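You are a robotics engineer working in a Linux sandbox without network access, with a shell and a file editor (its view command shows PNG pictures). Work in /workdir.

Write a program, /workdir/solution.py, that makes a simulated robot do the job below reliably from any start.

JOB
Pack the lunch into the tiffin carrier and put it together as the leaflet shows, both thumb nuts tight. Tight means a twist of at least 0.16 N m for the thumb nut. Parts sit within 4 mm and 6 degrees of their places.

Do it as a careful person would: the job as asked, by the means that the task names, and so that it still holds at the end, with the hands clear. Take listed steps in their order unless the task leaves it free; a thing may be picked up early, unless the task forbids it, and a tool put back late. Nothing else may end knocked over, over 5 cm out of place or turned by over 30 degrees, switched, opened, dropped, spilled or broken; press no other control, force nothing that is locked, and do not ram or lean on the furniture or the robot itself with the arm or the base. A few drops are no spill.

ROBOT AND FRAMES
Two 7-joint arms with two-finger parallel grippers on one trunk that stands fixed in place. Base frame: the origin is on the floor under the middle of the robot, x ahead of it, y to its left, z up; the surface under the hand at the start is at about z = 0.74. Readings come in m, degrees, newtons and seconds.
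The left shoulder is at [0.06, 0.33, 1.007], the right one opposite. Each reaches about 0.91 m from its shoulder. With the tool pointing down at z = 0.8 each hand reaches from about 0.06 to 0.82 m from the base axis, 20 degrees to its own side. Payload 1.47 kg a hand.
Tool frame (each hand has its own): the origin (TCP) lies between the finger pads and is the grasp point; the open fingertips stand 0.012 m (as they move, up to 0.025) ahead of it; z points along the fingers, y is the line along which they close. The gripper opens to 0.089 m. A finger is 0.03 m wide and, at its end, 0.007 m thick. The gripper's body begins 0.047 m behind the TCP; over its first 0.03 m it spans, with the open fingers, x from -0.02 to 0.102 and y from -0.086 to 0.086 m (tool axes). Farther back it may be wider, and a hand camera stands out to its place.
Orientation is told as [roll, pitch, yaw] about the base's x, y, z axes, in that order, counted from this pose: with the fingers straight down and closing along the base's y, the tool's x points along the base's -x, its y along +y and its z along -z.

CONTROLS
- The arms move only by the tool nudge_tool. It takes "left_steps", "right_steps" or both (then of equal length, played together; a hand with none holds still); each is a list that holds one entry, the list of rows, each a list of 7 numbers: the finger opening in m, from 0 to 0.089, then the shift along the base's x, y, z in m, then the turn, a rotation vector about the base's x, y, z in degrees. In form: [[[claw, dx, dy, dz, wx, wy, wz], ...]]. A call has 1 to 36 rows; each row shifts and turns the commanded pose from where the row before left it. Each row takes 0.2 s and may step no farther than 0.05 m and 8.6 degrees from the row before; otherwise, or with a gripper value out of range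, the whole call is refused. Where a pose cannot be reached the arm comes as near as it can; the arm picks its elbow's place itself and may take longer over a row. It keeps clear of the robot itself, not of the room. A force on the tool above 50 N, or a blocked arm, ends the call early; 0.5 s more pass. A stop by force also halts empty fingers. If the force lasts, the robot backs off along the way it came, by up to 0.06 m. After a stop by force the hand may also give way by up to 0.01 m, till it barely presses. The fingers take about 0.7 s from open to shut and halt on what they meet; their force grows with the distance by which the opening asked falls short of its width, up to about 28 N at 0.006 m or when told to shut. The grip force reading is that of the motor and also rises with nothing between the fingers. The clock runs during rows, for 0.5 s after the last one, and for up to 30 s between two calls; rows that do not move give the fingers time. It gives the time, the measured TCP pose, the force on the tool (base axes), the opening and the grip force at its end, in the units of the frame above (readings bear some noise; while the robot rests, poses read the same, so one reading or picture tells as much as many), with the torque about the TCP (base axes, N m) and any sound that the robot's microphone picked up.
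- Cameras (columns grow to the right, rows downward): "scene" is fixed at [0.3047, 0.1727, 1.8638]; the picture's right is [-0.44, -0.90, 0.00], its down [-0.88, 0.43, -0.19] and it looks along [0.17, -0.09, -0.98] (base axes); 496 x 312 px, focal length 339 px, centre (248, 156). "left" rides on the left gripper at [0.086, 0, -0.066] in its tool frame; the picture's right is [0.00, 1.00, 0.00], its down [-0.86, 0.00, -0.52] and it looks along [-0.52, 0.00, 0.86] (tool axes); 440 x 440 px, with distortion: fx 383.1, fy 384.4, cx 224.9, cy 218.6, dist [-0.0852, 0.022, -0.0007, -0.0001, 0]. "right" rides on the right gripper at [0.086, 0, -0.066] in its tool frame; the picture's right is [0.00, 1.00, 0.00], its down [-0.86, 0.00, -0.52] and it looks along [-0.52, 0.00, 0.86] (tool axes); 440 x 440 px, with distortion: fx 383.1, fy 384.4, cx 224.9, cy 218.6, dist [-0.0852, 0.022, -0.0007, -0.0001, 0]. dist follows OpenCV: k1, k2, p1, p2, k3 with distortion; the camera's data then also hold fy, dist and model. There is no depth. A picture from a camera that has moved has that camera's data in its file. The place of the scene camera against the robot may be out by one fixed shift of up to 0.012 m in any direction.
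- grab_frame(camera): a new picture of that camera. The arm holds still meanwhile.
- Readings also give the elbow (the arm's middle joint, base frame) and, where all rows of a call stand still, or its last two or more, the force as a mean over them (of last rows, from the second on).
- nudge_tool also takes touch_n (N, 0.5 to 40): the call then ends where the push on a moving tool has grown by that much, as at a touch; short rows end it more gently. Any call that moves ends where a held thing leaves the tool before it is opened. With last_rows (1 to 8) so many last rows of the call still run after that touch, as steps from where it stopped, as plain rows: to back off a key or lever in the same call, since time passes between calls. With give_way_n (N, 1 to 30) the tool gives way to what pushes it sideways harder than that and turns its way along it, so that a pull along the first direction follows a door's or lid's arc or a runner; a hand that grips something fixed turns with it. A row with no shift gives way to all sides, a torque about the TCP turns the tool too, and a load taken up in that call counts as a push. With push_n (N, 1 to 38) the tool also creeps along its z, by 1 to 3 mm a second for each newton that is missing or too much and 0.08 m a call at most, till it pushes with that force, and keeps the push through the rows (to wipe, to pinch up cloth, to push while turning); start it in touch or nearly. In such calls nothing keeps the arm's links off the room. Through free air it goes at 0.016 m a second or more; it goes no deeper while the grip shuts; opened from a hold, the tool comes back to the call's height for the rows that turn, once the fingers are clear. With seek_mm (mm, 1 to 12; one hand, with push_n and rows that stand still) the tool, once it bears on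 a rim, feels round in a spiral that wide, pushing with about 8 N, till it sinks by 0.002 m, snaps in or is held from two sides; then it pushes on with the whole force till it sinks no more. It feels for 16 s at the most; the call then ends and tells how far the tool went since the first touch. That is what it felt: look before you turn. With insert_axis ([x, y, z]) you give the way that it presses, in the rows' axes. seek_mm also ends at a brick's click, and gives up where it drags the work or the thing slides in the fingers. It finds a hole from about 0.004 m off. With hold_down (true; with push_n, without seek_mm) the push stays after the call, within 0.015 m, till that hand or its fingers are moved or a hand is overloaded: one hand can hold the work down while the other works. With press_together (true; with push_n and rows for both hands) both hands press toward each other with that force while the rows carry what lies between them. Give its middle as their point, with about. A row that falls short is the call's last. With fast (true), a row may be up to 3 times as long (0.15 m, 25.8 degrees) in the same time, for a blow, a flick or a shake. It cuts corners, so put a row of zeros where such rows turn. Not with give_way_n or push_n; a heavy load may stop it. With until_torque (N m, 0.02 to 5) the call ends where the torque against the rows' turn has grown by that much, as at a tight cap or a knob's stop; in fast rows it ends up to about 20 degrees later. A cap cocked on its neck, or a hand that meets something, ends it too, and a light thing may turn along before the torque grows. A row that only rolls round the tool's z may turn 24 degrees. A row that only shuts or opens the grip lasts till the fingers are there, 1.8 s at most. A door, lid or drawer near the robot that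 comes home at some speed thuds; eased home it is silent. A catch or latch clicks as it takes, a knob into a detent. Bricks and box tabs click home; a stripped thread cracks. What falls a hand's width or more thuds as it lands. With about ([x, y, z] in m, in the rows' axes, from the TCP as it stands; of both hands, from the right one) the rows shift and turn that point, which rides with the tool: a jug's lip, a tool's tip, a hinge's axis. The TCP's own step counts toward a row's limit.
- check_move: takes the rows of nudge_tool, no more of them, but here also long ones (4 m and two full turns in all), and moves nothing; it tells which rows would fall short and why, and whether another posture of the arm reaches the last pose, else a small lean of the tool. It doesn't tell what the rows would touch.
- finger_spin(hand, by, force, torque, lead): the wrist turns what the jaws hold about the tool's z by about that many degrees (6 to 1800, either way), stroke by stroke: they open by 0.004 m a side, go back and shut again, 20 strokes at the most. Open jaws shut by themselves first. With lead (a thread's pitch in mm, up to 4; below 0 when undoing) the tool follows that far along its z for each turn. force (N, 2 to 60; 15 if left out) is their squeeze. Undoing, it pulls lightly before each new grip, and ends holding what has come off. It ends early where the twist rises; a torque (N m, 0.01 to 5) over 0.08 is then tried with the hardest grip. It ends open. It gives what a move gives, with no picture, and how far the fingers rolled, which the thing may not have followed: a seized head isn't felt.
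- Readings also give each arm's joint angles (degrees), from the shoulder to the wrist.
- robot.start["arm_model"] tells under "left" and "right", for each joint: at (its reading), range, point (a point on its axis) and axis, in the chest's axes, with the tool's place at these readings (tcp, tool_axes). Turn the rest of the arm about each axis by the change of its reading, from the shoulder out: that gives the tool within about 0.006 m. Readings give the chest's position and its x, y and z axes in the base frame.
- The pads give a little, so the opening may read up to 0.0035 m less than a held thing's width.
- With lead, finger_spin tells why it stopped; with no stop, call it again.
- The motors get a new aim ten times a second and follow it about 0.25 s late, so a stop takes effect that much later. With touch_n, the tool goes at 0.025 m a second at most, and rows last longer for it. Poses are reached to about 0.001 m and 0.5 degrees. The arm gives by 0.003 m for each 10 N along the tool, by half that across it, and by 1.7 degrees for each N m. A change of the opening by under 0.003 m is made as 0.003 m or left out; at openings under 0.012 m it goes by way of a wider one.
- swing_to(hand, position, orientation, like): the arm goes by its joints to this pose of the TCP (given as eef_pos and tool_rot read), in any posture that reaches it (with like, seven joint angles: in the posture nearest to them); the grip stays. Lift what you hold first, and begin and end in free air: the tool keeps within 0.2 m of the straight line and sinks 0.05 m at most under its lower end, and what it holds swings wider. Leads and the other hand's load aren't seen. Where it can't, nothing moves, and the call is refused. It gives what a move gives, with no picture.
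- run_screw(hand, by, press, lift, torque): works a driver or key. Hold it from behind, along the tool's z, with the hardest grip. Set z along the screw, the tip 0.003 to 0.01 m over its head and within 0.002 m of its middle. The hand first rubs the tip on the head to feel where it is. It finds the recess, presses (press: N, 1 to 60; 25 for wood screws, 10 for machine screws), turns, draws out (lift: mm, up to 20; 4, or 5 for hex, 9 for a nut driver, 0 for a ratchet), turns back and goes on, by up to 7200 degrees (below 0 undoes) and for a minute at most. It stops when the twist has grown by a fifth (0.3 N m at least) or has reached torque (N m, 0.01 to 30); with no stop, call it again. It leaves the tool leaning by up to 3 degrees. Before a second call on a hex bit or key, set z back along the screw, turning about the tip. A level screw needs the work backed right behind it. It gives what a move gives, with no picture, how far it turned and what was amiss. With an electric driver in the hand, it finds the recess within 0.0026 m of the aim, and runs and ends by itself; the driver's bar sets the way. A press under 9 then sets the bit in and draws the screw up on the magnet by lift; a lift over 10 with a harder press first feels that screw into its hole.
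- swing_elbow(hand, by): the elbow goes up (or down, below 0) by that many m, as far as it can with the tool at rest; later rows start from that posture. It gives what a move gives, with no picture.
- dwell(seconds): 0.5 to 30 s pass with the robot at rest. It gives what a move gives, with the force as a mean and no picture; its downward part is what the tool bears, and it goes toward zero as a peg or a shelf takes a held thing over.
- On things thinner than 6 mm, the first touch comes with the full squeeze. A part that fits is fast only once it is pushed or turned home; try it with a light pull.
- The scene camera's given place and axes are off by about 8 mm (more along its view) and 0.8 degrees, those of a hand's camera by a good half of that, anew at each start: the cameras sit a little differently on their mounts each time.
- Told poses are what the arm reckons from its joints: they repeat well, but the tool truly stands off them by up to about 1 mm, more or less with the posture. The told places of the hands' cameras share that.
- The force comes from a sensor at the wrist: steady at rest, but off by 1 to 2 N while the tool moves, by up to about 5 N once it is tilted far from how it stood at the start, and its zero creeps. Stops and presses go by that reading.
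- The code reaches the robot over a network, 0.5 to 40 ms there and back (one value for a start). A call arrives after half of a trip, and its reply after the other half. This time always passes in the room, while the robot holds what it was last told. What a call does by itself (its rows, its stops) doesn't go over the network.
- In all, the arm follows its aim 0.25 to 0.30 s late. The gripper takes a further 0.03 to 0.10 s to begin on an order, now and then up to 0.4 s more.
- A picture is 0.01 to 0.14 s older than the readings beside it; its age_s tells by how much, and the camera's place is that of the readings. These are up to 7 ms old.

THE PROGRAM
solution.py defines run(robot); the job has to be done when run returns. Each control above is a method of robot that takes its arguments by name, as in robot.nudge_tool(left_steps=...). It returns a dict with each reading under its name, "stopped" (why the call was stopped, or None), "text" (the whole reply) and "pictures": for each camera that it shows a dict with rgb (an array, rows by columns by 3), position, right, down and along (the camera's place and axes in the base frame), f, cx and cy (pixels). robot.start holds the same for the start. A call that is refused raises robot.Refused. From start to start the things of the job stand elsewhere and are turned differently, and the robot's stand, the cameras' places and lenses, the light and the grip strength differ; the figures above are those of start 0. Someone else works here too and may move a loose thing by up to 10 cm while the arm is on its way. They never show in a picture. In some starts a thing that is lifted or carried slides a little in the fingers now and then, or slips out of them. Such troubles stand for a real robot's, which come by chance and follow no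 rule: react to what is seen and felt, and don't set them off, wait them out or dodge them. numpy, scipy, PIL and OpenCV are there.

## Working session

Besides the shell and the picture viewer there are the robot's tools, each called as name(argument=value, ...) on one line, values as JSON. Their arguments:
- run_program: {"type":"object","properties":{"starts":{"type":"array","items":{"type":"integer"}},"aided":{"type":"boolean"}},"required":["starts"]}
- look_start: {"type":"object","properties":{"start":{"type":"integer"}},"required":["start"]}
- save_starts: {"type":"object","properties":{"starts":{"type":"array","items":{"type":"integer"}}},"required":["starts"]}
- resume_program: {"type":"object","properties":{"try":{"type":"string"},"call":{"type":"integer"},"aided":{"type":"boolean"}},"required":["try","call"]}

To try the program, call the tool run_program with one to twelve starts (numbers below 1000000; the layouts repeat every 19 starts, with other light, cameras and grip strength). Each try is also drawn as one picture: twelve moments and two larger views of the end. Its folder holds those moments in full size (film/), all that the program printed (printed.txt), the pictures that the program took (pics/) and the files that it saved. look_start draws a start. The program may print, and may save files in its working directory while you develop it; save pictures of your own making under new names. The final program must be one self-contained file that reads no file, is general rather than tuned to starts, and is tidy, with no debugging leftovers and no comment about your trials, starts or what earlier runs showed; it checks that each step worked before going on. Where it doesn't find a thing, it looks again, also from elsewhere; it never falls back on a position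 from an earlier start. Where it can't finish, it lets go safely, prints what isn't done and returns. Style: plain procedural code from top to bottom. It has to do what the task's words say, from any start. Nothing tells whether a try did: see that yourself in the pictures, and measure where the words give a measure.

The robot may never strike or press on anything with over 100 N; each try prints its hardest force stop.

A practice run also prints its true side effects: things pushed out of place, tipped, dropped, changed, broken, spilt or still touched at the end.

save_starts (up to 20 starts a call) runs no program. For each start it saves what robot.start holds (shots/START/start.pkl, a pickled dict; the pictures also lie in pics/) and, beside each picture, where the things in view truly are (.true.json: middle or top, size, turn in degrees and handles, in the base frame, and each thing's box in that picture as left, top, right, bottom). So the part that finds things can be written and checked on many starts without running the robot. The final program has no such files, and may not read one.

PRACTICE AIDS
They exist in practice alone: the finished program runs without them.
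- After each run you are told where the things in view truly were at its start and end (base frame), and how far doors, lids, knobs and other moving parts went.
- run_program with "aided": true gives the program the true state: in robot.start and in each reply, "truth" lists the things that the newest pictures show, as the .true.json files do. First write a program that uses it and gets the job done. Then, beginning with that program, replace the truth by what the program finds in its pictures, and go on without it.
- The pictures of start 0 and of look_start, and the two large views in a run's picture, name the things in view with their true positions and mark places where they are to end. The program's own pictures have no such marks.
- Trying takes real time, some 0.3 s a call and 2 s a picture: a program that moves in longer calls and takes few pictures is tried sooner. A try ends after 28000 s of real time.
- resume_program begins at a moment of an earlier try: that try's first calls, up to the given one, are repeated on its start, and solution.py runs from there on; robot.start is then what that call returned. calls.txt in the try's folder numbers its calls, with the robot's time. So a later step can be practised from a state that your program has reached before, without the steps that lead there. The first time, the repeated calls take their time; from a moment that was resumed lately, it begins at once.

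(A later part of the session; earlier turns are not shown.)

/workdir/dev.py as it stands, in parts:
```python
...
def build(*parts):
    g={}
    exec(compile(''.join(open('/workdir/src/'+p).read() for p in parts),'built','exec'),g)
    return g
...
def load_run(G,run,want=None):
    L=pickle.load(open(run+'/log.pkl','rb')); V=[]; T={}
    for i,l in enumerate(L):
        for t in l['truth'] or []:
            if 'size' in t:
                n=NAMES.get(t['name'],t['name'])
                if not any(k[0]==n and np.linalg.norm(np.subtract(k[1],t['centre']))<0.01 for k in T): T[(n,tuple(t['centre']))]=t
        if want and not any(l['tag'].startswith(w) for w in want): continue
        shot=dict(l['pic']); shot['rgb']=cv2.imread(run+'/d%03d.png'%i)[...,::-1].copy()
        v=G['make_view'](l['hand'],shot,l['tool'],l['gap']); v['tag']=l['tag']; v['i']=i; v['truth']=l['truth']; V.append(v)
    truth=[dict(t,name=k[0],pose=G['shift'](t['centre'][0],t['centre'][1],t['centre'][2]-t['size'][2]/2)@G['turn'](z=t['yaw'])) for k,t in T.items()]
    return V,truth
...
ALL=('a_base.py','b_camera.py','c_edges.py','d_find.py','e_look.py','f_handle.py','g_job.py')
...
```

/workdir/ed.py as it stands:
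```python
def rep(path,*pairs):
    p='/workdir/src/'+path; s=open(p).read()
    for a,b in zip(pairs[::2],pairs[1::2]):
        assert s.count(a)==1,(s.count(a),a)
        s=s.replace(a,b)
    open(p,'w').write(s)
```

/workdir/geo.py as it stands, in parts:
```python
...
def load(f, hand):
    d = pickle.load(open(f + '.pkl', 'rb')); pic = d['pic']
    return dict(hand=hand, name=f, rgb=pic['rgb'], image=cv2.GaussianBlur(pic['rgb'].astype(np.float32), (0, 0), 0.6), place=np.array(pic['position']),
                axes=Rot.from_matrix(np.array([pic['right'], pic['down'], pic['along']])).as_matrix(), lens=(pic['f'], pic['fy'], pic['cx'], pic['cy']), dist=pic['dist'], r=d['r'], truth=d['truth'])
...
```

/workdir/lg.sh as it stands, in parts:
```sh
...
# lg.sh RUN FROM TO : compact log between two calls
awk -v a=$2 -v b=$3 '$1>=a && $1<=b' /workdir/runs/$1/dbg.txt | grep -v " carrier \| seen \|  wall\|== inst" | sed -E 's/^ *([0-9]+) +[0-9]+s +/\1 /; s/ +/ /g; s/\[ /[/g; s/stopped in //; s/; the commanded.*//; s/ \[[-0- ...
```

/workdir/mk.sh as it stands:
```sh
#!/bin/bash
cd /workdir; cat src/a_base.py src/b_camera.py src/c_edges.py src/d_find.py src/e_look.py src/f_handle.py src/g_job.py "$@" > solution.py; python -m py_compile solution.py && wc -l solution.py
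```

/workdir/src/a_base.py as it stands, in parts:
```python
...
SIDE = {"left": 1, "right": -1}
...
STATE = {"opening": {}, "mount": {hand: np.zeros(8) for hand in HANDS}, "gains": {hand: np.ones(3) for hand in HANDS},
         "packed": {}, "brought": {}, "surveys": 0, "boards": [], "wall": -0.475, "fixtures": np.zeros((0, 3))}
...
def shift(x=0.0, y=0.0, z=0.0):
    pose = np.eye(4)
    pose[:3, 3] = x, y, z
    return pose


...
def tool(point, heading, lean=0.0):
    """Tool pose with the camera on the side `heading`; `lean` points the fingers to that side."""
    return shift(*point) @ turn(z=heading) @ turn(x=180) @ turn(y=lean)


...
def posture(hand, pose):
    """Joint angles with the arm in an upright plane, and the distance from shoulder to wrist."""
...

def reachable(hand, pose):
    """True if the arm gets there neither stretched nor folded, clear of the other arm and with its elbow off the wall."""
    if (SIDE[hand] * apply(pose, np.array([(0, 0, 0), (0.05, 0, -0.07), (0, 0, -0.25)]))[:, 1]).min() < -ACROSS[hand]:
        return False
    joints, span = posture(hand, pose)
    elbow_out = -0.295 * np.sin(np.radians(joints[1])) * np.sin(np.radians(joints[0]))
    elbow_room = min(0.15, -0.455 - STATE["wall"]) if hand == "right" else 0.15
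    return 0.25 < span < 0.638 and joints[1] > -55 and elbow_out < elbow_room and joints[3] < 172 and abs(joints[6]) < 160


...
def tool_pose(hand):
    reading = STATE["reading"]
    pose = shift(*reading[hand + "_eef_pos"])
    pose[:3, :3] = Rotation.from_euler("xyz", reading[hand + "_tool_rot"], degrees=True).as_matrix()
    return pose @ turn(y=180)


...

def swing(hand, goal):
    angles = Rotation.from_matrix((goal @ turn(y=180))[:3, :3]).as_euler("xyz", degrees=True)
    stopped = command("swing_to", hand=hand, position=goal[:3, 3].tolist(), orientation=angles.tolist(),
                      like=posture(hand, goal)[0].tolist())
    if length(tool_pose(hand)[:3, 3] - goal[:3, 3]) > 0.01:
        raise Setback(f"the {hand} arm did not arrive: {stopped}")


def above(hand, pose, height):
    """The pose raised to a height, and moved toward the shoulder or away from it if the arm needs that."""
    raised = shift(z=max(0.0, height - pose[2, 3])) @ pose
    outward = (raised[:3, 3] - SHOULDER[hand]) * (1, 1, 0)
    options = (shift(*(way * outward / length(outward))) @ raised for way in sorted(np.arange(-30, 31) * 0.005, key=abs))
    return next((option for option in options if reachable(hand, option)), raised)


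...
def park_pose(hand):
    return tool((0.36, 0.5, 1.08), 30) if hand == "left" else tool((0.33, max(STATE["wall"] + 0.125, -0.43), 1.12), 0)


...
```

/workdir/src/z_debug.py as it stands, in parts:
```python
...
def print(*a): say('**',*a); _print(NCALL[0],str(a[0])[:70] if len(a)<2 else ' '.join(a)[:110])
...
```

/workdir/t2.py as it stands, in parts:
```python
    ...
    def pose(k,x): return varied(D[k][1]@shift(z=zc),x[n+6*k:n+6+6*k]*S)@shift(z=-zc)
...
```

```bash
cd /workdir; grep -v " carrier \| seen \|  wall\|== inst" runs/031_start8/dbg.txt | sed -E 's/^ *([0-9]+) +[0-9]+s +/\1 /; s/ +/ /g' | cut -c1-260
```

```text
18 look right noodles at [0.502 0.005 0.765] err [ 0.5 -0.4 0. ] y-2.3 t0/0
26 near noodles True 6 m0.99 d1.8
36 take right noodles move True c1.02 at [0.502 0.004 0.765] err [ 0.6 -0.7 0. ] y0.5 t0/0 gap 0.0504 4.2
40 held 7 moved [-0. 0. 0.] [ 0. 0. -0.] m0.00 [ 0.6 -0.8 0.2] y-0.0 t0/0
50 lower 25.0 left 0.0 z 0.778 [-0.1, 0.4, -0.6] [-0.05, 0.01, -0.02]
57 put noodles [ 0.4 -0.046 0.751]
58 stop swing_to stopped (right hand): the arm was blocked (forearm on something outside); the commanded pose is now the measured one
58 [48.6, -15.1, -21.9, 131.8, 27.6, 55.8, -87.6] [0.0552, -0.3649, 1.303] [0.4073, -0.0642, 0.9997] [0.6, 29.6, -79.6]
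58 [26.8, -21.4, -10.3, 130.4, 22.3, 66.8, -66.1] [0.012, -0.365, 1.2988] [0.4111, -0.1455, 1.037] [-8.9, 23.2, -107.0]
58 {'hand': 'right', 'position': [0.33, -0.35699999999999976, 1.12], 'orientation': [1.2722218725854067e-14, 0.0, 180.0], 'like': [-5.710593137499577, -38.61150585071852, 0.0, 125.13489412764929, 0.0, 93.47661172306923, -5.710593137499577]}
58 ** Setback: the right arm did not arrive: stopped (right hand): the arm was blocked (forearm on something outside); the commanded pose is now the measured one.
119 look left noodles at [ 0.401 -0.046 0.765] err [ 0.5 -1.1 0. ] y0.8 t0/0
127 near noodles False 27 m0.05 d1.8
127 take left noodles fit False c0.05 at [ 0.4 -0.047 0.765] err [ 0.3 -1.7 0. ] y-0.1 t0/0 gap 0.0703 0.0
145 look left noodles at [ 0.394 -0.112 0.765] err [-0.5 -1.5 0. ] y-0.0 t0/0
153 near noodles True 34 m1.20 d0.2
167 take left noodles fit True c0.04 at [ 0.394 -0.112 0.765] err [-0.2 -1.8 0. ] y0.7 t0/0 gap 0.0504 3.6
170 held 35 moved [-0. -0. 0.] [ 0. -0. -0.] m0.07 [ 0.8 -2. 7.2] y-0.3 t0/0
179 ** Setback: the noodles slipped out of the fingers.
235 confirm noodles m1.00 fit [-6. -0.6 0. ] 1 t0 seat [ 3.6 -3.2 0. ] y1.9 t0/0
250 look left noodles at [0.461 0.148 0.863] err [-0.5 0.3 0. ] y2.3 t0/0
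258 near noodles True 58 m1.20 d0.8
271 take left noodles move True c0.87 at [0.461 0.148 0.863] err [-0.1 -0.5 0. ] y2.1 t0/0 gap 0.0504 4.2
275 held 59 moved [0. 0. 0.] [-0. 0. 0.] m0.00 [-0.7 1.2 0.7] y0.1 t0/1
283 lower 25.0 left 0.7 z 0.7876 [-0.2, 0.9, 0.5] [-0.13, -0.05, -0.02]
290 put noodles [ 0.4 -0.046 0.75 ]
305 look left noodles at [ 0.401 -0.048 0.765] err [ 1.2 -1.1 0. ] y-0.8 t0/0
313 near noodles True 66 m1.18 d0.5
321 take left noodles fit True c0.01 at [ 0.402 -0.048 0.765] err [ 1.6 -1.3 0. ] y-0.4 t0/0 gap 0.0504 3.2
324 held 67 moved [-0. 0. 0.] [-0. -0. 0.] m0.04 [ 0.6 -0.8 0.4] y-0.1 t0/0
334 lower 73.0 left 0.5 z 0.8774 [-0.3, 0.7, 0.1] [-0.09, -0.09, -0.01]
349 confirm noodles m1.00 fit [-2.6 -0.4 0. ] -1 t0 seat [ 1.2 -1.3 0. ] y0.9 t0/0
365 look right lid at [ 0.51 -0.18 0.764] err [0.2 0.1 0.5] y0.0 t0/0
373 near lid True 77 m1.00 d0.3
387 take right lid fit True c0.00 at [ 0.51 -0.18 0.764] err [ 0.1 -0. 0.5] y0.0 t0/0 gap 0.0209 27.5
390 held 78 moved [-0. -0.1 -1.6] [ 0. 0.7 -0. ] m0.86 [ 0.3 -0.5 -0.5] y0.0 t1/0
401 lower 26.8 left 2.5 z 0.9257 [-0.7, 0.3, 2.6] [-0.12, 0.06, 0.0]
416 confirm lid m0.94 fit [-0.3 1.3 0.1] 0 t0 seat [ 1.2 -0.7 0.5] y0.0 t0/0
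431 look right handle at [ 0.615 -0.08 0.788] err [ 0.4 -0.1 0. ] y-0.0 t0/0
439 near handle True 88 m0.89 d0.2
447 take right handle fit True c0.07 at [ 0.615 -0.08 0.788] err [ 0.3 -0.3 0. ] y-0.0 t0/0 gap 0.0156 28.5
450 held 89 moved [-0.2 -0. -0.8] [ 0.1 0.4 -0.1] m0.93 [ 0.2 -0.8 -0.7] y-0.2 t1/0
460 lower 10.5 left 0.4 z 1.0145 [-0.8, 1.1, -0.9] [-0.17, -0.07, -0.03]
463 lower 51.4 left 2.2 z 0.9654 [-0.8, -0.4, 2.6] [-0.27, 0.0, -0.05]
477 confirm handle m0.71 fit [-0.9 -1.3 0.1] -0 t1 seat [-0.7 -0.2 0. ] y0.4 t0/0
492 look right nut 1 at [ 0.357 -0.286 0.747] err [ 0.3 -0. 0. ] y0.0 t0/0
500 near nut 1 True 99 m0.93 d0.2
514 take right nut 1 move True c0.59 at [ 0.357 -0.286 0.747] err [ 0.3 -0.2 0. ] y0.0 t0/0 gap 0.024 28.0
518 held 100 moved [0.5 0.6 0.6] [-0.1 -1.2 0. ] m0.82 [0.3 0.1 0.4] y0.0 t1/0
528 lower 28.0 left 3.5 z 0.7802 [-0.3, 1.8, 0.2] [-0.22, -0.04, 0.06]
535 put nut 1 [ 0.496 -0.046 0.75 ]
550 look right nut 1 at [ 0.496 -0.046 0.757] err [0.1 0.2 0. ] y0.0 t0/0
558 near nut 1 True 107 m0.90 d1.0
572 take right nut 1 fit True c0.00 at [ 0.496 -0.046 0.757] err [0.1 0.3 0. ] y0.0 t0/0 gap 0.024 28.1
575 held 108 moved [ 0.6 -0.1 0. ] [ 0.2 -1.6 -0. ] m0.94 [ 0.1 0. -0.1] y0.0 t1/0
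575 rod [1.1 0.7] m0.54
585 lower 10.5 left -0.3 z 0.96 [-0.8, 1.2, -0.6] [-0.17, -0.04, 0.0]
586 lower 4.7 left 3.1 z 0.9584 [-0.8, 1.0, 0.0] [-0.15, -0.08, 0.0]
594 spin 0.06 1060.0 7 [0.5091, 0.0811, 0.9564] [-0.17, -0.16, 0.0] [-1.3, 1.2, -0.2]
595 spin 0.06 890.0 6 [0.5073, 0.0788, 0.9545] [-0.17, -0.07, -0.02] [-0.7, 1.2, -0.3]
596 stop finger_spin the twist at the wrist rose to the torque asked for
596 spin 0.06 213.0 4 [0.5077, 0.0802, 0.9529] [-0.15, -0.07, -0.01] [-0.7, 1.1, -0.1]
611 confirm nut 1 m0.88 fit [-0.1 0.6 0.5] -2 t2 seat [ 0.1 -0. -0. ] y0.0 t0/0
626 look right nut 2 at [0.349 0.197 0.747] err [0.3 0.1 0. ] y0.0 t0/0
634 near nut 2 True 118 m0.76 d0.4
644 take right nut 2 move True c0.57 at [0.349 0.197 0.747] err [0.4 0.1 0. ] y0.0 t0/0 gap 0.024 28.3
648 held 119 moved [ 0.5 -0.1 0.7] [-0. -1.1 0. ] m0.84 [ 1.1 -0.4 0.9] y0.0 t1/0
658 lower 28.0 left 3.8 z 0.7794 [-0.5, 1.6, 0.4] [-0.24, -0.03, 0.06]
665 put nut 2 [ 0.496 -0.046 0.75 ]
680 look right nut 2 at [ 0.496 -0.046 0.757] err [ 0.3 -0.2 0. ] y0.0 t0/0
688 near nut 2 True 126 m0.90 d0.7
702 take right nut 2 fit True c0.00 at [ 0.496 -0.046 0.757] err [ 0.1 -0.1 0. ] y0.0 t0/0 gap 0.0235 27.6
705 held 127 moved [0.4 0.2 0.2] [ 0.3 -1.5 -0. ] m0.86 [ 0.5 0.4 -0.2] y0.0 t1/0
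705 rod [-0.4 -0.2] m0.69
713 lower 10.5 left 0.1 z 0.959 [-0.9, 1.4, 0.1] [-0.19, -0.11, 0.0]
714 lower 4.9 left 3.3 z 0.9574 [-1.0, 1.2, 0.3] [-0.21, -0.08, 0.0]
724 spin 0.06 1080.0 7 [0.4221, 0.2059, 0.9557] [-0.21, -0.13, 0.0] [-1.1, 1.4, 0.0]
725 spin 0.06 890.0 6 [0.421, 0.2062, 0.9538] [-0.22, -0.07, -0.01] [-0.6, 1.6, 0.2]
726 stop finger_spin the twist at the wrist rose to the torque asked for
726 spin 0.06 183.0 4 [0.4204, 0.2056, 0.9538] [-0.26, -0.03, -0.01] [-0.3, 1.8, 0.1]
739 confirm nut 2 m0.94 fit [-0.3 -0.1 0.1] 0 t1 seat [ 0.1 -0.4 -0. ] y0.0 t0/0
739 == tighten('nut 1',)
793 stroke left 0.09 [259, 331, 125.0]
819 stroke left 0.22 [227, 331, 125.0]
823 == tighten('nut 2',)
859 stroke left 0.27 [228, 319, 124.0]
863 == tighten('nut 1',)
893 stroke left 0.25 [227, 319, 124.0]
897 == tighten('nut 2',)
929 stroke left 0.25 [227, 317, 124.0]
938 == end 2455 s real, 51 s cpu
```

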